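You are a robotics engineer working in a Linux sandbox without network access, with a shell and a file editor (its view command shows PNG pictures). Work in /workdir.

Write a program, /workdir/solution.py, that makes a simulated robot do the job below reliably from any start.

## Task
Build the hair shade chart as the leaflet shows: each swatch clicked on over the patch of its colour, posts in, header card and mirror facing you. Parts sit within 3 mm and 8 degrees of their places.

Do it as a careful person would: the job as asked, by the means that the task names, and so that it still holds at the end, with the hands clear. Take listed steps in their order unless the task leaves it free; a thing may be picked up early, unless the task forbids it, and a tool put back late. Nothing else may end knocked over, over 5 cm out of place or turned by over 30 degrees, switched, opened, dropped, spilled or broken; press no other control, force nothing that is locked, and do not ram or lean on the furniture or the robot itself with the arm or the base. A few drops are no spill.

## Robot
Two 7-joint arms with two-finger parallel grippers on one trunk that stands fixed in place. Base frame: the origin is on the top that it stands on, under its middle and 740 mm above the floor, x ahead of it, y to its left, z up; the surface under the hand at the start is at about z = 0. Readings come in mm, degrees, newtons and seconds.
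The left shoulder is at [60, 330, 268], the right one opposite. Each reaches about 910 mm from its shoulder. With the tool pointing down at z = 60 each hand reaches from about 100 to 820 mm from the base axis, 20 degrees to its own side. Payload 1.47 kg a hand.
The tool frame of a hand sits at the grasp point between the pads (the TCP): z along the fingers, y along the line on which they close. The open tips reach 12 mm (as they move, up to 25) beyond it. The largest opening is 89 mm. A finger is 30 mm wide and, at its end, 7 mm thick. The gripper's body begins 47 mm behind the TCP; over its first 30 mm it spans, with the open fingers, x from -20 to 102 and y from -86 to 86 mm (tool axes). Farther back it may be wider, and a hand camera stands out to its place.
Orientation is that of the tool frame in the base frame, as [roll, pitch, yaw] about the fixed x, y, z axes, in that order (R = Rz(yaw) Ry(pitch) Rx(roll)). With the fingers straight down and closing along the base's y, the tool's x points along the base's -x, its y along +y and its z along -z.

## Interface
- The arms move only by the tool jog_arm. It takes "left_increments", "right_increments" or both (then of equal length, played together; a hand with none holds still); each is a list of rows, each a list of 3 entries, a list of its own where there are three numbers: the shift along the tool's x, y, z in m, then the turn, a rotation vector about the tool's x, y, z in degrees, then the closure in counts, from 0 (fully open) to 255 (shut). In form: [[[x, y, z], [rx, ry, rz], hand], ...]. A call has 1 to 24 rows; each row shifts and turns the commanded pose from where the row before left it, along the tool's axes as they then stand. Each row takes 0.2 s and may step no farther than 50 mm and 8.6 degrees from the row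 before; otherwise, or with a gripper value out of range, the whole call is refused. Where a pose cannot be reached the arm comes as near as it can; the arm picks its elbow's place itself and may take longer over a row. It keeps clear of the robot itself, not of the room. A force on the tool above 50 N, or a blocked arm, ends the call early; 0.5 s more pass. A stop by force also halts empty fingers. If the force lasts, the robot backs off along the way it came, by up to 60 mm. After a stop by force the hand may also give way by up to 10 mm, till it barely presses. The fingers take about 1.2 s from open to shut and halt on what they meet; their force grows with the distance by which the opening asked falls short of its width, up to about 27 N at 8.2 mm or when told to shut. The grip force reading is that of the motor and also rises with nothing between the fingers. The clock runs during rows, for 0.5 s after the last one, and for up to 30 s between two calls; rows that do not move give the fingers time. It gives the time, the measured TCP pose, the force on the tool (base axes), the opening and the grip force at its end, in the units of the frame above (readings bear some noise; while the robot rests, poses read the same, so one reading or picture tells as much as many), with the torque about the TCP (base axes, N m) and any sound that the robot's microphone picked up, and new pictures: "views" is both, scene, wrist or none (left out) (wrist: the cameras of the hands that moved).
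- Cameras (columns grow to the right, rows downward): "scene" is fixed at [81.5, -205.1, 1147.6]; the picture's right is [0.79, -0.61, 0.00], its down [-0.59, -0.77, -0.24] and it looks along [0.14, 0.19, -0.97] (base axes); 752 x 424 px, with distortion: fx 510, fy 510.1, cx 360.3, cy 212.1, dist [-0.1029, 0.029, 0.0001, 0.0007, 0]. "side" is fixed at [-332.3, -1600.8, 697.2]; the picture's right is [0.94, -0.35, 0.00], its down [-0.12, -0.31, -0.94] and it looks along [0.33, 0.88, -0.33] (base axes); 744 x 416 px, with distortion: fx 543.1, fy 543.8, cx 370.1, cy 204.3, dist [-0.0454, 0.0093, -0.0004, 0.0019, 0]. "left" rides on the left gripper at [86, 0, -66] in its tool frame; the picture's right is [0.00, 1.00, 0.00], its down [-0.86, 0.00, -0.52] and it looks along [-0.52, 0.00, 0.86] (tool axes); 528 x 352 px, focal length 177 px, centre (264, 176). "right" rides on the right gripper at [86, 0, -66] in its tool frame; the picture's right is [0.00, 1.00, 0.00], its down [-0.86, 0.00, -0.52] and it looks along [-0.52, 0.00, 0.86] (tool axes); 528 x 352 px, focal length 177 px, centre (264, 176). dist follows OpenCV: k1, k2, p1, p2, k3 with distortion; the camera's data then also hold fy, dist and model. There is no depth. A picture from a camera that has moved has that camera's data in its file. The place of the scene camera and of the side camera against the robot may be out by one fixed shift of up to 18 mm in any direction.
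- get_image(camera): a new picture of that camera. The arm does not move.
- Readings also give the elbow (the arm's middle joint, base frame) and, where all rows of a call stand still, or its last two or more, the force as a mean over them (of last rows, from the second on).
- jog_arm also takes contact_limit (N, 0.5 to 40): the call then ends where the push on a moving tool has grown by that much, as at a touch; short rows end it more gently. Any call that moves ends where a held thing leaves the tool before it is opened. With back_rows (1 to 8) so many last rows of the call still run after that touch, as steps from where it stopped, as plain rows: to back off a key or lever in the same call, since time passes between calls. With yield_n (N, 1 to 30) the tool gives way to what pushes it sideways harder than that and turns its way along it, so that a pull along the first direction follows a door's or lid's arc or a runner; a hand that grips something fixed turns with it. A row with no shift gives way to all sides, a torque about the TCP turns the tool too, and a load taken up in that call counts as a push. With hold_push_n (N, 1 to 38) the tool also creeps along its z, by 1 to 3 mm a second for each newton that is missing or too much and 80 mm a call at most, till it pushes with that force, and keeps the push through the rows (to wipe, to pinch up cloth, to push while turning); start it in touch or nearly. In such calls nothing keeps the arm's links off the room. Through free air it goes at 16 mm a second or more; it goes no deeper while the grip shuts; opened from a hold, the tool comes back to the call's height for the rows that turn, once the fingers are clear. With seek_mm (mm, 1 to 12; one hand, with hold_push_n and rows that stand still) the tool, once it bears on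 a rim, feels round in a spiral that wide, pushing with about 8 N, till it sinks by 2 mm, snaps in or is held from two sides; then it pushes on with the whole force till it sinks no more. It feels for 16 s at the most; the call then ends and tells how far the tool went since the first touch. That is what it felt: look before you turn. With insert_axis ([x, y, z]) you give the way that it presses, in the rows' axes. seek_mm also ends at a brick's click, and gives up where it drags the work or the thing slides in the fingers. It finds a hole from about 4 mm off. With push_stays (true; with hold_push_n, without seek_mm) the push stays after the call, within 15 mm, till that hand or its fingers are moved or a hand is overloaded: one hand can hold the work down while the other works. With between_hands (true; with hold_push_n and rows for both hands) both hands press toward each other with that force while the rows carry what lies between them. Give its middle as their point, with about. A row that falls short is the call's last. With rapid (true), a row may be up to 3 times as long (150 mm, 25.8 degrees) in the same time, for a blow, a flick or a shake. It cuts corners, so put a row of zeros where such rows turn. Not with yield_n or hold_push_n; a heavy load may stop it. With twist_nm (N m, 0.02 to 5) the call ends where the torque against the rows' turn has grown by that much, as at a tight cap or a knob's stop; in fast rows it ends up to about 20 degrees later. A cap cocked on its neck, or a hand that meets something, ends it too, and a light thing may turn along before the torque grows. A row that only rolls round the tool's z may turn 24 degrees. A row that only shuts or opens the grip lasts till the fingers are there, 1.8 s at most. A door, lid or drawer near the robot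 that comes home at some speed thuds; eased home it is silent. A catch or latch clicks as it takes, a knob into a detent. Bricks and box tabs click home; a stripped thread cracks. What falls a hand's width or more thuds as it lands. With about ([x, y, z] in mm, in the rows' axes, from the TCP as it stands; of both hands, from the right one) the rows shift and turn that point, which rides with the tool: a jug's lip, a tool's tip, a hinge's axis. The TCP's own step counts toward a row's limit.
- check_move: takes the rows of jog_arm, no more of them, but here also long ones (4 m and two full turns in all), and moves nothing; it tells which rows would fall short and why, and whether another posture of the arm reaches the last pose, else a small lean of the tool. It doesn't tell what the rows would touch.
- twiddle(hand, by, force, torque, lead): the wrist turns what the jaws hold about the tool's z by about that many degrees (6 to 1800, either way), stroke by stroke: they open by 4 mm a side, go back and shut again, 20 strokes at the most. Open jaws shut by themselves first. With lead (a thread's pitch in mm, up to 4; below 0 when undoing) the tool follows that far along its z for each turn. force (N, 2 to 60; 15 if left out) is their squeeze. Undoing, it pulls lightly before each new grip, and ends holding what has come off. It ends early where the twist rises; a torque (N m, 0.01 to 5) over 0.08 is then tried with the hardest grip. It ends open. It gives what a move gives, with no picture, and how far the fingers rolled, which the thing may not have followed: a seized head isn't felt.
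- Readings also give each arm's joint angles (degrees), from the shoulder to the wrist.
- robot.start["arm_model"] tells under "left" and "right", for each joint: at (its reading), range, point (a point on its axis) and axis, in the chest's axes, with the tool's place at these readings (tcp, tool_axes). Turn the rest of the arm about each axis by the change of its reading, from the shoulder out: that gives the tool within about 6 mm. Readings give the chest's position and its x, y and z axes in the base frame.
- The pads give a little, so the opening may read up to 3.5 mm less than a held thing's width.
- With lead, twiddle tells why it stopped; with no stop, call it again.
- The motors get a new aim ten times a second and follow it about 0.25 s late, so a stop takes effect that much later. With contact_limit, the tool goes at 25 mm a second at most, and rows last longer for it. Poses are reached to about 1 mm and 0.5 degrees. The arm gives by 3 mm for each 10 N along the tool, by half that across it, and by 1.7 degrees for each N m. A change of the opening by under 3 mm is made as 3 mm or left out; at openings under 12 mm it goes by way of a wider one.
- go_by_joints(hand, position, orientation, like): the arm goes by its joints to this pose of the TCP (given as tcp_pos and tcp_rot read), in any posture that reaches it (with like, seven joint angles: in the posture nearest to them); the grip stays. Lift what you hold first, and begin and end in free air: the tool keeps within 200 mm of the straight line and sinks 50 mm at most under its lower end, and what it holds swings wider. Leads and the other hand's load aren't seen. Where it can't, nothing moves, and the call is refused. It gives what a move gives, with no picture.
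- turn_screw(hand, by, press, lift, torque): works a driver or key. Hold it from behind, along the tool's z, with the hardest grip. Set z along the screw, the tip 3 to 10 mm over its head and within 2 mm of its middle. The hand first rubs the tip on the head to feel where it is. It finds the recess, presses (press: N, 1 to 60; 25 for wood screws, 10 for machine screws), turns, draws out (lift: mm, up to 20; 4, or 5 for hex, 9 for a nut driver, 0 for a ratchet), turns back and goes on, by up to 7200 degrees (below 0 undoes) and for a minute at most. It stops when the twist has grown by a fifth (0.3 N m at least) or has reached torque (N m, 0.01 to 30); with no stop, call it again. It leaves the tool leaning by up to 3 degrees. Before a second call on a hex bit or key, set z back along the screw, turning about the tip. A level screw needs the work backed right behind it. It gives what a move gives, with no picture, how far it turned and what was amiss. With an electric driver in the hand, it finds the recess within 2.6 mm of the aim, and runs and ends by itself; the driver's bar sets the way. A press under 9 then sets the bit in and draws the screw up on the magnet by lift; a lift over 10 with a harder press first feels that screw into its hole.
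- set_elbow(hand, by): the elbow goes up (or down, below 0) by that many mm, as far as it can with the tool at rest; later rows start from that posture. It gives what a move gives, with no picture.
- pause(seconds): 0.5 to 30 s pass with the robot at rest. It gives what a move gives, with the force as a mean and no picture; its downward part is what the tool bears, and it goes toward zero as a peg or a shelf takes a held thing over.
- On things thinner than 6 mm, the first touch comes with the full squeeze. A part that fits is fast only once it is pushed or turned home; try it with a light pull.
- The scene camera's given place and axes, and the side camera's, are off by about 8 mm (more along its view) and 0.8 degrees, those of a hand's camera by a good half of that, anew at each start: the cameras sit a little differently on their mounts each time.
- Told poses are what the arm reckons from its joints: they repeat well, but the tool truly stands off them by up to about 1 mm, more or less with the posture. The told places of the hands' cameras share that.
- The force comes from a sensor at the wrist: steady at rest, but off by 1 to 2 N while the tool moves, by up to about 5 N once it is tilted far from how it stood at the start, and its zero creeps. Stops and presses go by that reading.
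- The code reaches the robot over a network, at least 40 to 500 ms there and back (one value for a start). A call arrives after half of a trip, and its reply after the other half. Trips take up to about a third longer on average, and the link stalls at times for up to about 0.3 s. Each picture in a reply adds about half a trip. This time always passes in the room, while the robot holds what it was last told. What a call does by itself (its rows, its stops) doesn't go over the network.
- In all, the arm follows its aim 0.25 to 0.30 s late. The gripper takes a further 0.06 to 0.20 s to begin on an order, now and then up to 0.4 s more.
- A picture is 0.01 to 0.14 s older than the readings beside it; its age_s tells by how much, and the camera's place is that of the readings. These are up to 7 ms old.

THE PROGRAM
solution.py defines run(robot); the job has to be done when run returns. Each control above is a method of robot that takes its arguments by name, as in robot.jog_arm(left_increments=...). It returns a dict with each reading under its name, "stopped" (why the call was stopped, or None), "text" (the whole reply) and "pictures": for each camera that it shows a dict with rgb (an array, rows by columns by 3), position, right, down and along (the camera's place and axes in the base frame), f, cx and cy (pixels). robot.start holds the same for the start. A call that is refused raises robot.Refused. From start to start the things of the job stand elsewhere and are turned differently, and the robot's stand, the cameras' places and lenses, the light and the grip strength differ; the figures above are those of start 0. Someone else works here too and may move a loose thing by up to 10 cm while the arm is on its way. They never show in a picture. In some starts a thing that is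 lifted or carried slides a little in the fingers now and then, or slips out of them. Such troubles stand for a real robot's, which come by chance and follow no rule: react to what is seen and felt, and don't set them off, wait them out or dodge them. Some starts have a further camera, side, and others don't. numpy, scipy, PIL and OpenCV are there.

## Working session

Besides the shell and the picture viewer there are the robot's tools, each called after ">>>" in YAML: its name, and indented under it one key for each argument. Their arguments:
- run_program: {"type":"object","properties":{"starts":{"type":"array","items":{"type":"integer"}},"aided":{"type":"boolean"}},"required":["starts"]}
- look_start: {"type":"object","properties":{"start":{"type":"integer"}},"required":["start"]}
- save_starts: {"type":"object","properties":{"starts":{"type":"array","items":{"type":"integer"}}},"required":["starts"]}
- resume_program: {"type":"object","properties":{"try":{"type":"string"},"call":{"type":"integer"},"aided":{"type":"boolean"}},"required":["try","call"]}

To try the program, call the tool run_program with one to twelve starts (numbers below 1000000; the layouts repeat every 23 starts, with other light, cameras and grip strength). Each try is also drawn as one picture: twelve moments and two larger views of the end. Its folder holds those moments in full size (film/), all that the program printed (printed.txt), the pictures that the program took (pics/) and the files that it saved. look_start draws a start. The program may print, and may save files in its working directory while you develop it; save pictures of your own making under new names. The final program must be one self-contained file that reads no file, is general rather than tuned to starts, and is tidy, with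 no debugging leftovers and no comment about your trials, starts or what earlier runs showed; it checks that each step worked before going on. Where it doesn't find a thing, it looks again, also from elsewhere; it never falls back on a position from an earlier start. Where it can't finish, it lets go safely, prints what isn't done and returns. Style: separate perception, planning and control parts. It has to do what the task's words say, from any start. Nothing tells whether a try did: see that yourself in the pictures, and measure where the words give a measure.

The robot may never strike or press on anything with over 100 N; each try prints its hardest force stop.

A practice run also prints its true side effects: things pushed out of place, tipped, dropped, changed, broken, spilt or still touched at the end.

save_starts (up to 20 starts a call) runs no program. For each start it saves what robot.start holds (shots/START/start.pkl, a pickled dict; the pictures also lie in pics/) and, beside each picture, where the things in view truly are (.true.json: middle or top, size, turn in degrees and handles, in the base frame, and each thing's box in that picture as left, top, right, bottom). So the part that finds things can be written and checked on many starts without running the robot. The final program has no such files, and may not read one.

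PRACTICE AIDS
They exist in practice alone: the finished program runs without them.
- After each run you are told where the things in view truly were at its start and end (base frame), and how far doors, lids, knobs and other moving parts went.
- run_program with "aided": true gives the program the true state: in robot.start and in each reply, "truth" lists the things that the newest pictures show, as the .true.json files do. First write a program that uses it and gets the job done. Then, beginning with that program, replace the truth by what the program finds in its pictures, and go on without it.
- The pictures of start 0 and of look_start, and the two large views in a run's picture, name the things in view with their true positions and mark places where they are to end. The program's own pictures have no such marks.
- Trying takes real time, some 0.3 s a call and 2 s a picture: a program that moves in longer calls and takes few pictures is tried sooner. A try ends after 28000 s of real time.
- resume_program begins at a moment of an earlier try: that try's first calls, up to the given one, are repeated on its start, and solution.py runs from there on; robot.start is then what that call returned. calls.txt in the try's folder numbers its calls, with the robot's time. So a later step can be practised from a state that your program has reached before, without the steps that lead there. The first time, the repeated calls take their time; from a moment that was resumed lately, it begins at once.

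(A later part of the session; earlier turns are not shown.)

>>> run_program:
  starts: [100,101,102,103,104,105,106,107]

```text
start 100: the program ran to its end; ended at 360 s after 189 calls; force stops 0; side effects: none; picture: runs/043_start100/film.png
truly, at the start (base frame, mm): grooved post middle [158.0, -15.0, 52.0], turned 43.0 degrees; grooved post middle [95.0, -94.0, 52.0], turned -135.0 degrees; header card middle [465.0, 410.0, 47.0], turned -90.0 degrees; small mirror middle [483.0, -120.0, 47.0], turned 165.0 degrees; black hair swatch middle [465.0, -235.0, 9.0], turned 13.0 degrees; brown hair swatch middle [397.0, 327.0, 9.0], turned 148.0 degrees; gold hair swatch middle [645.0, -253.0, 9.0], turned -126.0 degrees; silver hair swatch middle [233.0, 385.0, 9.0], turned 35.0 degrees; purple hair swatch middle [360.0, -220.0, 9.0], turned 169.0 degrees; red hair swatch middle [356.0, 414.0, 9.0], turned -64.0 degrees; orange hair swatch middle [605.0, 323.0, 9.0], turned 75.0 degrees; pink hair swatch middle [211.0, -337.0, 9.0], turned 85.0 degrees; leaflet middle [651.0, 35.0, 133.0], turned -92.0 degrees
truly, at the end (base frame, mm): grooved post middle [438.0, 202.0, 58.0], turned -90.0 degrees; grooved post middle [437.0, -22.0, 58.0], turned -90.0 degrees; header card middle [438.0, 90.0, 84.0], turned -90.0 degrees; small mirror middle [483.0, -120.0, 47.0], turned 165.0 degrees; black hair swatch middle [465.0, -235.0, 9.0], turned 13.0 degrees; brown hair swatch middle [397.0, 327.0, 9.0], turned 148.0 degrees; gold hair swatch middle [645.0, -253.0, 9.0], turned -126.0 degrees; silver hair swatch middle [233.0, 385.0, 9.0], turned 35.0 degrees; purple hair swatch middle [360.0, -220.0, 9.0], turned 169.0 degrees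; red hair swatch middle [356.0, 414.0, 9.0], turned -64.0 degrees; orange hair swatch middle [605.0, 323.0, 9.0], turned 75.0 degrees; pink hair swatch middle [211.0, -337.0, 9.0], turned 85.0 degrees; leaflet middle [651.0, 35.0, 133.0], turned -92.0 degrees
Not fitted: a swatch that was not found, a swatch that was not found, a swatch that was not found, a swatch that was not found, a swatch that was not found, a swatch that was not found, a swatch that was not found, a swatch that was not found, a mirror that was not found.

start 101: the program ran to its end; ended at 391 s after 181 calls; force stops 0; side effects: none; picture: runs/043_start101/film.png
truly, at the start (base frame, mm): grooved post middle [217.0, -306.0, 52.0], turned -143.0 degrees; grooved post middle [480.0, -218.0, 52.0], turned -173.0 degrees; header card middle [415.0, 460.0, 47.0], turned -90.0 degrees; small mirror middle [380.0, -314.0, 47.0], turned -38.0 degrees; black hair swatch middle [116.0, 109.0, 9.0], turned 169.0 degrees; brown hair swatch middle [294.0, 405.0, 9.0], turned -29.0 degrees; gold hair swatch middle [270.0, -77.0, 9.0], turned -66.0 degrees; silver hair swatch middle [182.0, 488.0, 9.0], turned -153.0 degrees; purple hair swatch middle [333.0, -151.0, 9.0], turned 97.0 degrees; red hair swatch middle [202.0, 319.0, 9.0], turned -142.0 degrees; orange hair swatch middle [331.0, 574.0, 9.0], turned 155.0 degrees; pink hair swatch middle [121.0, -154.0, 9.0], turned 6.0 degrees; sealed tint gloves carton middle [630.0, -400.0, 45.0], turned -82.0 degrees; leaflet middle [582.0, 37.0, 133.0], turned -97.0 degrees; sealed cotton pads carton middle [630.0, -680.0, 45.0], turned -89.0 degrees
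truly, at the end (base frame, mm): grooved post middle [388.0, 28.0, 58.0], turned -90.0 degrees; grooved post middle [387.0, 253.0, 58.0], turned -90.0 degrees; header card middle [460.0, 154.0, 13.0], turned -94.0 degrees; small mirror middle [380.0, -314.0, 47.0], turned -38.0 degrees; black hair swatch middle [116.0, 109.0, 9.0], turned 169.0 degrees; brown hair swatch middle [294.0, 405.0, 9.0], turned -29.0 degrees; gold hair swatch middle [270.0, -77.0, 9.0], turned -66.0 degrees; silver hair swatch middle [182.0, 488.0, 9.0], turned -153.0 degrees; purple hair swatch middle [333.0, -151.0, 9.0], turned 97.0 degrees; red hair swatch middle [202.0, 319.0, 9.0], turned -142.0 degrees; orange hair swatch middle [331.0, 574.0, 9.0], turned 155.0 degrees; pink hair swatch middle [121.0, -154.0, 9.0], turned 6.0 degrees; leaflet middle [582.0, 37.0, 133.0], turned -97.0 degrees
Trouble: the header card is lost.
Trouble: the header card is lost.
Not fitted: header card, a swatch that was not found, a swatch that was not found, a swatch that was not found, a swatch that was not found, a swatch that was not found, a swatch that was not found, a swatch that was not found, a swatch that was not found, a mirror that was not found.

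start 102: the program ran to its end; ended at 353 s after 176 calls; force stops 0; side effects: none; picture: runs/043_start102/film.png
truly, at the start (base frame, mm): grooved post middle [452.0, -371.0, 52.0], turned -144.0 degrees; grooved post middle [258.0, -303.0, 52.0], turned 36.0 degrees; header card middle [465.0, 360.0, 47.0], turned -90.0 degrees; small mirror middle [434.0, -268.0, 47.0], turned -144.0 degrees; black hair swatch middle [150.0, -142.0, 9.0], turned -13.0 degrees; brown hair swatch middle [373.0, 298.0, 9.0], turned 63.0 degrees; gold hair swatch middle [69.0, -224.0, 9.0], turned -27.0 degrees; silver hair swatch middle [275.0, 216.0, 9.0], turned -110.0 degrees; purple hair swatch middle [264.0, -400.0, 9.0], turned -10.0 degrees; red hair swatch middle [376.0, 422.0, 9.0], turned -12.0 degrees; orange hair swatch middle [431.0, 445.0, 9.0], turned 7.0 degrees; pink hair swatch middle [502.0, -82.0, 9.0], turned -174.0 degrees; sealed tint gloves carton middle [680.0, -500.0, 45.0], turned -82.0 degrees; leaflet middle [657.0, 54.0, 133.0], turned -89.0 degrees
truly, at the end (base frame, mm): grooved post middle [438.0, -72.0, 58.0], turned 90.0 degrees; grooved post middle [438.0, 152.0, 58.0], turned -90.0 degrees; header card middle [437.0, 40.0, 84.0], turned -90.0 degrees; small mirror middle [434.0, -268.0, 47.0], turned -144.0 degrees; black hair swatch middle [150.0, -142.0, 9.0], turned -13.0 degrees; brown hair swatch middle [373.0, 298.0, 9.0], turned 63.0 degrees; gold hair swatch middle [69.0, -224.0, 9.0], turned -27.0 degrees; silver hair swatch middle [275.0, 216.0, 9.0], turned -110.0 degrees; purple hair swatch middle [264.0, -400.0, 9.0], turned -10.0 degrees; red hair swatch middle [376.0, 422.0, 9.0], turned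 -12.0 degrees; orange hair swatch middle [431.0, 445.0, 9.0], turned 7.0 degrees; pink hair swatch middle [502.0, -82.0, 9.0], turned -174.0 degrees; leaflet middle [657.0, 54.0, 133.0], turned -89.0 degrees
Not fitted: a swatch that was not found, a swatch that was not found, a swatch that was not found, a swatch that was not found, a swatch that was not found, a swatch that was not found, a swatch that was not found, a swatch that was not found, a mirror that was not found.

start 103: the program ran to its end; ended at 294 s after 171 calls; force stops 0; side effects: none; picture: runs/043_start103/film.png
truly, at the start (base frame, mm): grooved post middle [168.0, -6.0, 52.0], turned 134.0 degrees; grooved post middle [472.0, 11.0, 52.0], turned -27.0 degrees; header card middle [465.0, 510.0, 47.0], turned -90.0 degrees; small mirror middle [543.0, -89.0, 47.0], turned -39.0 degrees; black hair swatch middle [174.0, -191.0, 9.0], turned -166.0 degrees; brown hair swatch middle [86.0, 458.0, 9.0], turned 171.0 degrees; gold hair swatch middle [134.0, 109.0, 9.0], turned 138.0 degrees; silver hair swatch middle [278.0, 500.0, 9.0], turned -122.0 degrees; purple hair swatch middle [432.0, -185.0, 9.0], turned -106.0 degrees; red hair swatch middle [89.0, 589.0, 9.0], turned -79.0 degrees; orange hair swatch middle [361.0, 584.0, 9.0], turned -174.0 degrees; pink hair swatch middle [267.0, -22.0, 9.0], turned 35.0 degrees; leaflet middle [615.0, 225.0, 133.0], turned -92.0 degrees
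truly, at the end (base frame, mm): grooved post middle [437.0, 78.0, 58.0], turned -90.0 degrees; grooved post middle [437.0, 302.0, 58.0], turned 90.0 degrees; header card middle [437.0, 191.0, 84.0], turned -90.0 degrees; small mirror middle [543.0, -89.0, 47.0], turned -39.0 degrees; black hair swatch middle [174.0, -191.0, 9.0], turned -166.0 degrees; brown hair swatch middle [86.0, 458.0, 9.0], turned 171.0 degrees; gold hair swatch middle [134.0, 109.0, 9.0], turned 138.0 degrees; purple hair swatch middle [432.0, -185.0, 9.0], turned -106.0 degrees; red hair swatch middle [89.0, 589.0, 9.0], turned -79.0 degrees; orange hair swatch middle [361.0, 584.0, 9.0], turned -174.0 degrees; pink hair swatch middle [267.0, -22.0, 9.0], turned 35.0 degrees; leaflet middle [615.0, 225.0, 133.0], turned -92.0 degrees
Not fitted: a swatch that was not found, a swatch that was not found, a swatch that was not found, a swatch that was not found, a swatch that was not found, a swatch that was not found, a swatch that was not found, a swatch that was not found, a mirror that was not found.

start 104: the program ran to its end; ended at 341 s after 170 calls; force stops 0; side effects: none; picture: runs/043_start104/film.png
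truly, at the start (base frame, mm): grooved post middle [381.0, -136.0, 52.0], turned -80.0 degrees; grooved post middle [346.0, -276.0, 52.0], turned 27.0 degrees; header card middle [415.0, 460.0, 47.0], turned -90.0 degrees; small mirror middle [243.0, -230.0, 47.0], turned 134.0 degrees; black hair swatch middle [20.0, -117.0, 9.0], turned 22.0 degrees; brown hair swatch middle [227.0, 390.0, 9.0], turned 133.0 degrees; gold hair swatch middle [300.0, -100.0, 9.0], turned -179.0 degrees; silver hair swatch middle [32.0, 434.0, 9.0], turned -20.0 degrees; purple hair swatch middle [437.0, -270.0, 9.0], turned -49.0 degrees; red hair swatch middle [206.0, 593.0, 9.0], turned 68.0 degrees; orange hair swatch middle [32.0, 214.0, 9.0], turned 120.0 degrees; pink hair swatch middle [327.0, -387.0, 9.0], turned -77.0 degrees; leaflet middle [592.0, 164.0, 133.0], turned -84.0 degrees; sealed tint gloves carton middle [630.0, -400.0, 45.0], turned -82.0 degrees
truly, at the end (base frame, mm): grooved post middle [388.0, 252.0, 58.0], turned -90.0 degrees; grooved post middle [388.0, 28.0, 58.0], turned 90.0 degrees; header card middle [458.0, 128.0, 12.0], turned -88.0 degrees; small mirror middle [243.0, -230.0, 47.0], turned 134.0 degrees; black hair swatch middle [20.0, -117.0, 9.0], turned 22.0 degrees; brown hair swatch middle [227.0, 390.0, 9.0], turned 133.0 degrees; gold hair swatch middle [300.0, -100.0, 9.0], turned -179.0 degrees; silver hair swatch middle [32.0, 434.0, 9.0], turned -20.0 degrees; purple hair swatch middle [437.0, -270.0, 9.0], turned -49.0 degrees; red hair swatch middle [206.0, 593.0, 9.0], turned 68.0 degrees; orange hair swatch middle [32.0, 214.0, 9.0], turned 120.0 degrees; pink hair swatch middle [327.0, -387.0, 9.0], turned -77.0 degrees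; leaflet middle [592.0, 164.0, 133.0], turned -84.0 degrees
Trouble: the header card is lost.
Trouble: the header card is lost.
Not fitted: header card, a swatch that was not found, a swatch that was not found, a swatch that was not found, a swatch that was not found, a swatch that was not found, a swatch that was not found, a swatch that was not found, a swatch that was not found, a mirror that was not found.

start 105: the program ran to its end; ended at 334 s after 181 calls; force stops 0; side effects: none; picture: runs/043_start105/film.png
truly, at the start (base frame, mm): grooved post middle [381.0, -255.0, 52.0], turned 40.0 degrees; grooved post middle [164.0, -337.0, 52.0], turned -141.0 degrees; header card middle [465.0, 410.0, 47.0], turned -90.0 degrees; small mirror middle [531.0, -269.0, 47.0], turned 170.0 degrees; black hair swatch middle [255.0, -235.0, 9.0], turned -159.0 degrees; brown hair swatch middle [318.0, 324.0, 9.0], turned -26.0 degrees; gold hair swatch middle [143.0, 36.0, 9.0], turned -149.0 degrees; silver hair swatch middle [94.0, 430.0, 9.0], turned -5.0 degrees; purple hair swatch middle [337.0, -127.0, 9.0], turned 79.0 degrees; red hair swatch middle [273.0, 539.0, 9.0], turned -101.0 degrees; orange hair swatch middle [98.0, 167.0, 9.0], turned -74.0 degrees; pink hair swatch middle [389.0, -345.0, 9.0], turned -13.0 degrees; leaflet middle [652.0, 8.0, 133.0], turned -87.0 degrees; sealed tint gloves carton middle [680.0, -450.0, 45.0], turned -82.0 degrees
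truly, at the end (base frame, mm): grooved post middle [438.0, 202.0, 58.0], turned -90.0 degrees; grooved post middle [438.0, -22.0, 58.0], turned 90.0 degrees; header card middle [438.0, 90.0, 84.0], turned -90.0 degrees; small mirror middle [531.0, -269.0, 47.0], turned 170.0 degrees; black hair swatch middle [255.0, -235.0, 9.0], turned -159.0 degrees; brown hair swatch middle [318.0, 324.0, 9.0], turned -26.0 degrees; gold hair swatch middle [143.0, 36.0, 9.0], turned -149.0 degrees; silver hair swatch middle [94.0, 430.0, 9.0], turned -5.0 degrees; purple hair swatch middle [337.0, -127.0, 9.0], turned 79.0 degrees; red hair swatch middle [273.0, 539.0, 9.0], turned -101.0 degrees; orange hair swatch middle [98.0, 167.0, 9.0], turned -74.0 degrees; pink hair swatch middle [389.0, -345.0, 9.0], turned -13.0 degrees; leaflet middle [652.0, 8.0, 133.0], turned -87.0 degrees
Not fitted: a swatch that was not found, a swatch that was not found, a swatch that was not found, a swatch that was not found, a swatch that was not found, a swatch that was not found, a swatch that was not found, a swatch that was not found, a mirror that was not found.

start 106: the program ran to its end; ended at 256 s after 155 calls; force stops 0; side effects: none; picture: runs/043_start106/film.png
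truly, at the start (base frame, mm): grooved post middle [479.0, -119.0, 52.0], turned -180.0 degrees; grooved post middle [438.0, -173.0, 52.0], turned 16.0 degrees; header card middle [465.0, 410.0, 47.0], turned -90.0 degrees; small mirror middle [390.0, -345.0, 47.0], turned 117.0 degrees; black hair swatch middle [328.0, -123.0, 9.0], turned -60.0 degrees; brown hair swatch middle [120.0, 150.0, 9.0], turned 9.0 degrees; gold hair swatch middle [348.0, -444.0, 9.0], turned 27.0 degrees; silver hair swatch middle [283.0, 492.0, 9.0], turned -82.0 degrees; purple hair swatch middle [146.0, -84.0, 9.0], turned -7.0 degrees; red hair swatch middle [154.0, 248.0, 9.0], turned -136.0 degrees; orange hair swatch middle [311.0, 415.0, 9.0], turned -29.0 degrees; pink hair swatch middle [378.0, -245.0, 9.0], turned -77.0 degrees; leaflet middle [641.0, 26.0, 133.0], turned -83.0 degrees; sealed tint gloves carton middle [680.0, -450.0, 45.0], turned -82.0 degrees; sealed cotton pads carton middle [680.0, -730.0, 45.0], turned -89.0 degrees
truly, at the end (base frame, mm): grooved post middle [437.0, 202.0, 58.0], turned -90.0 degrees; grooved post middle [438.0, -22.0, 58.0], turned 90.0 degrees; header card middle [507.0, 84.0, 21.0], turned -87.0 degrees; small mirror middle [390.0, -345.0, 47.0], turned 117.0 degrees; black hair swatch middle [328.0, -123.0, 9.0], turned -60.0 degrees; brown hair swatch middle [120.0, 150.0, 9.0], turned 9.0 degrees; gold hair swatch middle [348.0, -444.0, 9.0], turned 27.0 degrees; silver hair swatch middle [283.0, 492.0, 9.0], turned -82.0 degrees; purple hair swatch middle [146.0, -84.0, 9.0], turned -7.0 degrees; red hair swatch middle [154.0, 248.0, 9.0], turned -136.0 degrees; orange hair swatch middle [311.0, 415.0, 9.0], turned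 -29.0 degrees; pink hair swatch middle [378.0, -245.0, 9.0], turned -77.0 degrees; leaflet middle [641.0, 26.0, 133.0], turned -83.0 degrees
Trouble: the header card is lost.
Trouble: the header card is lost.
Not fitted: header card, a swatch that was not found, a swatch that was not found, a swatch that was not found, a swatch that was not found, a swatch that was not found, a swatch that was not found, a swatch that was not found, a swatch that was not found, a mirror that was not found.

start 107: the program ran to its end; ended at 1235 s after 716 calls; force stops 0; side effects: none; picture: runs/043_start107/film.png
truly, at the start (base frame, mm): grooved post middle [297.0, -165.0, 52.0], turned -39.0 degrees; grooved post middle [457.0, -98.0, 52.0], turned 63.0 degrees; header card middle [465.0, 410.0, 47.0], turned -90.0 degrees; small mirror middle [150.0, -55.0, 47.0], turned 176.0 degrees; black hair swatch middle [152.0, 90.0, 9.0], turned -28.0 degrees; brown hair swatch middle [596.0, 414.0, 9.0], turned 160.0 degrees; gold hair swatch middle [461.0, -219.0, 9.0], turned -178.0 degrees; silver hair swatch middle [403.0, 394.0, 9.0], turned -13.0 degrees; purple hair swatch middle [591.0, -175.0, 9.0], turned 47.0 degrees; red hair swatch middle [210.0, 319.0, 9.0], turned -15.0 degrees; orange hair swatch middle [506.0, 127.0, 9.0], turned -8.0 degrees; pink hair swatch middle [432.0, -319.0, 9.0], turned -74.0 degrees; leaflet middle [652.0, 102.0, 133.0], turned -92.0 degrees; sealed tint gloves carton middle [680.0, -450.0, 45.0], turned -82.0 degrees
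truly, at the end (base frame, mm): grooved post middle [437.0, -21.0, 58.0], turned 90.0 degrees; grooved post middle [437.0, 202.0, 58.0], turned -90.0 degrees; header card middle [505.0, 72.0, 19.0], turned -98.0 degrees; small mirror middle [150.0, -55.0, 47.0], turned 176.0 degrees; black hair swatch middle [152.0, 90.0, 9.0], turned -28.0 degrees; brown hair swatch middle [596.0, 414.0, 9.0], turned 160.0 degrees; gold hair swatch middle [461.0, -219.0, 9.0], turned -178.0 degrees; silver hair swatch middle [403.0, 394.0, 9.0], turned -13.0 degrees; purple hair swatch middle [591.0, -175.0, 9.0], turned 47.0 degrees; red hair swatch middle [210.0, 319.0, 9.0], turned -15.0 degrees; orange hair swatch middle [506.0, 129.0, 9.0], turned -9.0 degrees; pink hair swatch middle [432.0, -319.0, 9.0], turned -74.0 degrees; leaflet middle [652.0, 102.0, 133.0], turned -92.0 degrees
Trouble: the header card is lost.
Trouble: the header card could not be fitted.
Not fitted: header card, a swatch that was not found, a swatch that was not found, a swatch that was not found, a swatch that was not found, a swatch that was not found, a swatch that was not found, a swatch that was not found, a swatch that was not found, a mirror that was not found.
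```

```bash
cd /workdir; ls; ls src dev | head -120; wc -l src/*.py; cat dev/build.sh; cat dev/story.sh
```

```text
dev
pics
runs
shots
solution.py
src
start0
v
dev:
ba.py
base0.py
board.pkl
brief.sh
build.sh
cal0.pkl
cases.py
drops.py
ed.py
ends.py
ex.py
ex2.py
exbase.py
fake.py
fallen.pkl
geo.py
judge.py
kin0.py
lib.py
m_arm.py
m_board.py
m_board2.py
m_mast.py
m_parts.py
m_parts2.py
m_parts3.py
replan.py
sheet.py
show.py
src_bak1
src_bak2
src_bak3
src_bak4
src_bak5
src_bak6
src_bak7
story.sh
t1.py
t2.py
t3.py
t4.py
t_cands.py
t_card.py
t_dropcard.py
t_fails.py
t_fallen.py
t_joints.py
t_joints2.py
t_joints3.py
t_leaf.py
t_map.py
t_mirror.py
t_mover.py
t_moves.py
t_none.py
t_parts.py
t_plan.py
t_plan2.py
t_probe.py
t_recover.py
t_same.py
t_seat.py
t_self.py
t_self2.py
t_sits.py
t_sits1.py
t_survey.py
t_table.py
t_tg.py
t_tight.py
t_ways.py
t_wedge.py
t_why.py
tail_carddrop.py
tail_cardslip.py
tail_drop.py
tail_joints.py
tail_log.py
tail_mirror.py
tail_roll.py
tail_slip.py
tail_survey.py
tail_x.py
tlib.py
verdict.py

src:
a_head.py
b_shapes.py
c_picture.py
c_search.py
d_world.py
d_xfind.py
e_planning.py
f_planner.py
g_grips.py
h_control.py
i_lookout.py
j_job.py
   175 src/a_head.py
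    99 src/b_shapes.py
   151 src/c_picture.py
   141 src/c_search.py
    98 src/d_world.py
   233 src/d_xfind.py
   122 src/e_planning.py
   196 src/f_planner.py
   304 src/g_grips.py
   151 src/h_control.py
   229 src/i_lookout.py
   328 src/j_job.py
  2227 total
#!/bin/bash
# usage: dev/build.sh [tail.py]   -> dev/lib.py (library), solution.py (library [+ tail])
cd /workdir; cat src/[a-z]_*.py > dev/lib.py
if [ -n "$1" ]; then cat dev/lib.py "$1" > solution.py; else cp dev/lib.py solution.py; fi
#!/bin/bash
# the unusual events of a run
for d in "$@"; do echo "== $d"; grep -n "PLAN\|STRAY\|DEV\|TROUBLE\|SEARCH\|REFUSED\|stopped\|CARD\|SITS.*False\|INSPECT.*False\|limit at\|Error" $d/log.txt | grep -v "SEARCH \[\]\|slipped out" | sed 's/swatch for patch/sw/; s/ F \[.*\] w / w /; s/cost \([0-9.]*\) = [^>]*->/c\1 ->/' | cut -c1-${W:-150} | awk '/PLAN/ && !/DRAG|NONE|TAIL/ && / 0\. *\] h[-0-9.]* t0.0 (left|right).* (18\.|6\.) *\] h/ {next} {print}'; done
```

```bash
cd /workdir; dev/story.sh runs/043_* 2>&1 | cut -c1-220 | head -150
```

```text
== runs/043_start100
42:CARD [465.4 409.9   4. ] h-89.8 t0.6
111:  #84 169s go l [336.9 -73.2 145.6] w 0.0  [  9.  -5.   3.   7.  -0.  -2. -56.] stopped (left hand): the held thing left the tool; the commanded p
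112:TROUBLE the left arm was stopped on its way
117:SEARCH ['post']
128:STRAY post [282.  -89.   16.1] h-166.8 t86.8 [1.0, 0.0, -0.06] 0.95 
138:STRAY post [281.9 -88.7  16. ] h-177.0 t87.0 [1.0, -0.01, -0.05] 0.93 
139:PLAN post [281.9 -88.7  16. ] h-177.0 t87.0 left grip 16 lean 25 68 TAIL c28.1 -> [ 405.1 -110.8    0. ] h-132.0 t0.0
150:REFUSED it found no way there; nothing moved [ 393.1 -124.2   95.3] (array([ 73.9,  11.4,   2. , 131. , -39.3,  42.3, -63.8]), array([ 74.8,  57.1
156:SEARCH ['post']
171:STRAY post [ 405.7 -111.1    0. ] h-132.7 t0.0 [0.0, 0.0, 1.0] 0.92 
219:PLAN header card [465.4 409.9   4. ] h-89.8 t0.6 left grip 5 lean 0 0  c1.0 -> [437.4  89.9  41.5] h-90.0 t0.0
235:DEV DROP header card 1 [438.6  90.9 147. ] h-90.1 t0.2
241:SEARCH ['header card']
252:CARD False
264:CARD [437.4  89.9  41.5] h-90.0 t0.0
== runs/043_start101
47:CARD [414.4 459.3   4.2] h-90.1 t0.3
163:PLAN header card [414.4 459.3   4.2] h-90.1 t0.3 left grip 5 lean 0 0  c0.9 -> [386.7 140.7  41.5] h-90.0 t0.0
180:DEV DROP header card 1 [382.3 143.8 146.2] h-89.8 t0.1
186:SEARCH ['header card']
197:CARD False
209:CARD False
210:TROUBLE the header card is lost
227:SEARCH ['header card']
238:CARD False
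251:CARD False
252:TROUBLE the header card is lost
== runs/043_start102
43:CARD [461.  358.    4.3] h-90.0 t2.1
149:PLAN header card [461.  358.    4.3] h-90.0 t2.1 left grip 5 lean 2 0  c1.0 -> [436.7  40.4  41.5] h-90.1 t0.0
165:DEV DROP header card 1 [438.9  40.  146.9] h-90.0 t0.1
171:SEARCH ['header card']
183:CARD False
193:CARD [437.8  52.7  62. ] h-90.0 t24.2
194:PLAN header card [437.8  52.7  62. ] h-90.0 t24.2 left grip 5 lean 24 0  c12.1 -> [436.7  40.4  41.5] h-90.1 t0.0
== runs/043_start103
39:CARD [470.2 508.7   4. ] h-90.0 t2.9
143:PLAN header card [470.2 508.7   4. ] h-90.0 t2.9 left grip 5 lean 2 0  c1.1 -> [437.5 190.1  41.5] h-90.0 t0.0
159:DEV DROP header card 1 [436.3 193.6 146.2] h-90.0 t0.0
165:SEARCH ['header card']
177:CARD False
188:CARD [438.4 213.1  65.4] h-90.8 t25.0
189:PLAN header card [438.4 213.1  65.4] h-90.8 t25.0 left grip 5 lean 24 0  c10.3 -> [437.5 190.1  41.5] h-90.0 t0.0
== runs/043_start104
40:CARD [414.1 462.    4. ] h-89.9 t0.4
152:PLAN header card [414.1 462.    4. ] h-89.9 t0.4 left grip 5 lean 0 0  c0.9 -> [387.4 140.4  41.5] h-89.9 t0.0
169:DEV DROP header card 1 [382.1 141.  146.3] h-89.7 t0.1
175:SEARCH ['header card']
187:CARD False
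199:CARD False
200:TROUBLE the header card is lost
217:SEARCH ['header card']
229:CARD False
241:CARD False
242:TROUBLE the header card is lost
== runs/043_start105
36:CARD [466.5 409.5   4. ] h-90.1 t0.9
86:PLAN post [ 161.9 -337.8    0. ] h36.8 t0.0 left grip 16 lean 14 14 TAIL c30.0 -> [ 145.3 -111.5    0. ] h36.8 t0.0
159:PLAN header card [466.5 409.5   4. ] h-90.1 t0.9 left grip 5 lean 0 0  c1.0 -> [437.4  89.7  41.5] h-90.1 t0.0
175:DEV DROP header card 1 [433.8  84.4 145.8] h-90.1 t0.1
181:SEARCH ['header card']
192:CARD False
204:CARD [439.2  72.9  63.1] h-90.1 t24.5
205:PLAN header card [439.2  72.9  63.1] h-90.1 t24.5 right grip 5 lean 24 0  c12.0 -> [437.4  89.7  41.5] h-90.1 t0.0
== runs/043_start106
35:CARD [466.  408.3   4. ] h-90.1 t0.4
141:PLAN header card [466.  408.3   4. ] h-90.1 t0.4 left grip 5 lean 0 0  c1.0 -> [436.9  90.   41.5] h-90.0 t0.0
157:DEV DROP header card 1 [443.9  84.5 146.5] h-90.0 t0.1
163:SEARCH ['header card']
175:CARD False
188:CARD False
189:TROUBLE the header card is lost
206:SEARCH ['header card']
218:CARD False
231:CARD False
232:TROUBLE the header card is lost
== runs/043_start107
38:CARD [466.3 410.3   4.1] h-90.0 t0.2
147:PLAN header card [466.3 410.3   4.1] h-90.0 t0.2 left grip 5 lean 0 0  c1.0 -> [437.1  90.   41.5] h-90.0 t0.0
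164:DEV DROP header card 1 [433.2  93.4 146.3] h-90.0 t0.1
170:SEARCH ['header card']
181:CARD False
192:CARD [469.1  91.7  11.1] h-87.5 t17.2
193:PLAN header card [469.1  91.7  11.1] h-87.5 t17.2 left grip 5 lean 17 0  c1.2 -> [437.1  90.   41.5] h-90.0 t0.0
204:TROUBLE the fingers did not close on the header card
209:SEARCH ['header card']
220:CARD False
232:CARD [467.9  92.5  13.5] h-88.4 t17.8
233:PLAN header card [467.9  92.5  13.5] h-88.4 t17.8 right grip 5 lean 17 0  c1.5 -> [437.1  90.   41.5] h-90.0 t0.0
245:TROUBLE the fingers did not close on the header card
250:SEARCH ['header card']
261:CARD False
274:CARD [468.9  91.3  11.8] h-87.7 t16.3
275:PLAN header card [468.9  91.3  11.8] h-87.7 t16.3 left grip 5 lean 19 14  c2.7 -> [437.1  90.   41.5] h-90.0 t0.0
285:TROUBLE the fingers did not close on the header card
290:SEARCH ['header card']
301:CARD False
312:CARD [467.   92.3  14.8] h-88.9 t17.8
313:PLAN header card [467.   92.3  14.8] h-88.9 t17.8 right grip 5 lean 24 14  c3.0 -> [437.1  90.   41.5] h-90.0 t0.0
325:TROUBLE the fingers did not close on the header card
330:SEARCH ['header card']
341:CARD False
353:CARD [466.6  91.2  15.5] h-88.7 t17.2
354:PLAN header card [466.6  91.2  15.5] h-88.7 t17.2 right grip 5 lean 17 0  c4.4 -> [437.1  90.   41.5] h-90.0 t0.0
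364:TROUBLE the fingers did not close on the header card
369:SEARCH ['header card']
380:CARD False
393:CARD [466.9  91.7  15.2] h-88.2 t17.2
394:PLAN header card [466.9  91.7  15.2] h-88.2 t17.2 right grip 5 lean 20 14  c6.0 -> [437.1  90.   41.5] h-90.0 t0.0
405:TROUBLE the fingers did not close on the header card
410:SEARCH ['header card']
421:CARD False
434:CARD False
435:TROUBLE the header card is lost
453:SEARCH ['header card']
463:CARD False
474:CARD [467.7  91.1  14.6] h-86.0 t18.9
475:PLAN header card [467.7  91.1  14.6] h-86.0 t18.9 left grip 5 lean 18 0  c1.2 -> [437.1  90.   41.5] h-90.0 t0.0
478:REFUSED it found no way there; nothing moved [424.4  81.7 148.1] (array([  9.9, -39.8,   0. ,  89.6,   0.1, 100.3,  -0.1]), array([ 39.7,  -4.4,  
488:TROUBLE the fingers did not close on the header card
493:SEARCH ['header card']
504:CARD False
516:CARD [467.   90.5  15.5] h-86.4 t18.8
517:PLAN header card [467.   90.5  15.5] h-86.4 t18.8 right grip 5 lean 18 0  c1.5 -> [437.1  90.   41.5] h-90.0 t0.0
529:TROUBLE the fingers did not close on the header card
534:SEARCH ['header card']
545:CARD False
558:CARD [466.9  91.6  15.5] h-89.2 t17.4
559:PLAN header card [466.9  91.6  15.5] h-89.2 t17.4 left grip 5 lean 17 0  c1.2 -> [437.1  90.   41.5] h-90.0 t0.0
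569:TROUBLE the fingers did not close on the header card
574:SEARCH ['header card']
585:CARD False
596:CARD [466.7  90.8  15.8] h-86.3 t18.7
597:PLAN header card [466.7  90.8  15.8] h-86.3 t18.7 left grip 5 lean 20 14  c2.7 -> [437.1  90.   41.5] h-90.0 t0.0
607:TROUBLE the fingers did not close on the header card
612:SEARCH ['header card']
623:CARD False
634:CARD [467.4  92.5  14.2] h-88.6 t17.7
635:PLAN header card [467.4  92.5  14.2] h-88.6 t17.7 left grip 5 lean 21 14  c2.7 -> [437.1  90.   41.5] h-90.0 t0.0
645:TROUBLE the fingers did not close on the header card
650:SEARCH ['header card']
661:CARD False
672:CARD [467.4  92.5  14.4] h-88.4 t17.8
673:PLAN header card [467.4  92.5  14.4] h-88.4 t17.8 right grip 5 lean 24 14  c3.0 -> [437.1  90.   41.5] h-90.0 t0.0
685:TROUBLE the fingers did not close on the header card
690:SEARCH ['header card']
701:CARD False
713:CARD [467.9  90.8  13.7] h-86.4 t18.3
714:PLAN header card [467.9  90.8  13.7] h-86.4 t18.3 right grip 5 lean 19 14  c3.0 -> [437.1  90.   41.5] h-90.0 t0.0
```

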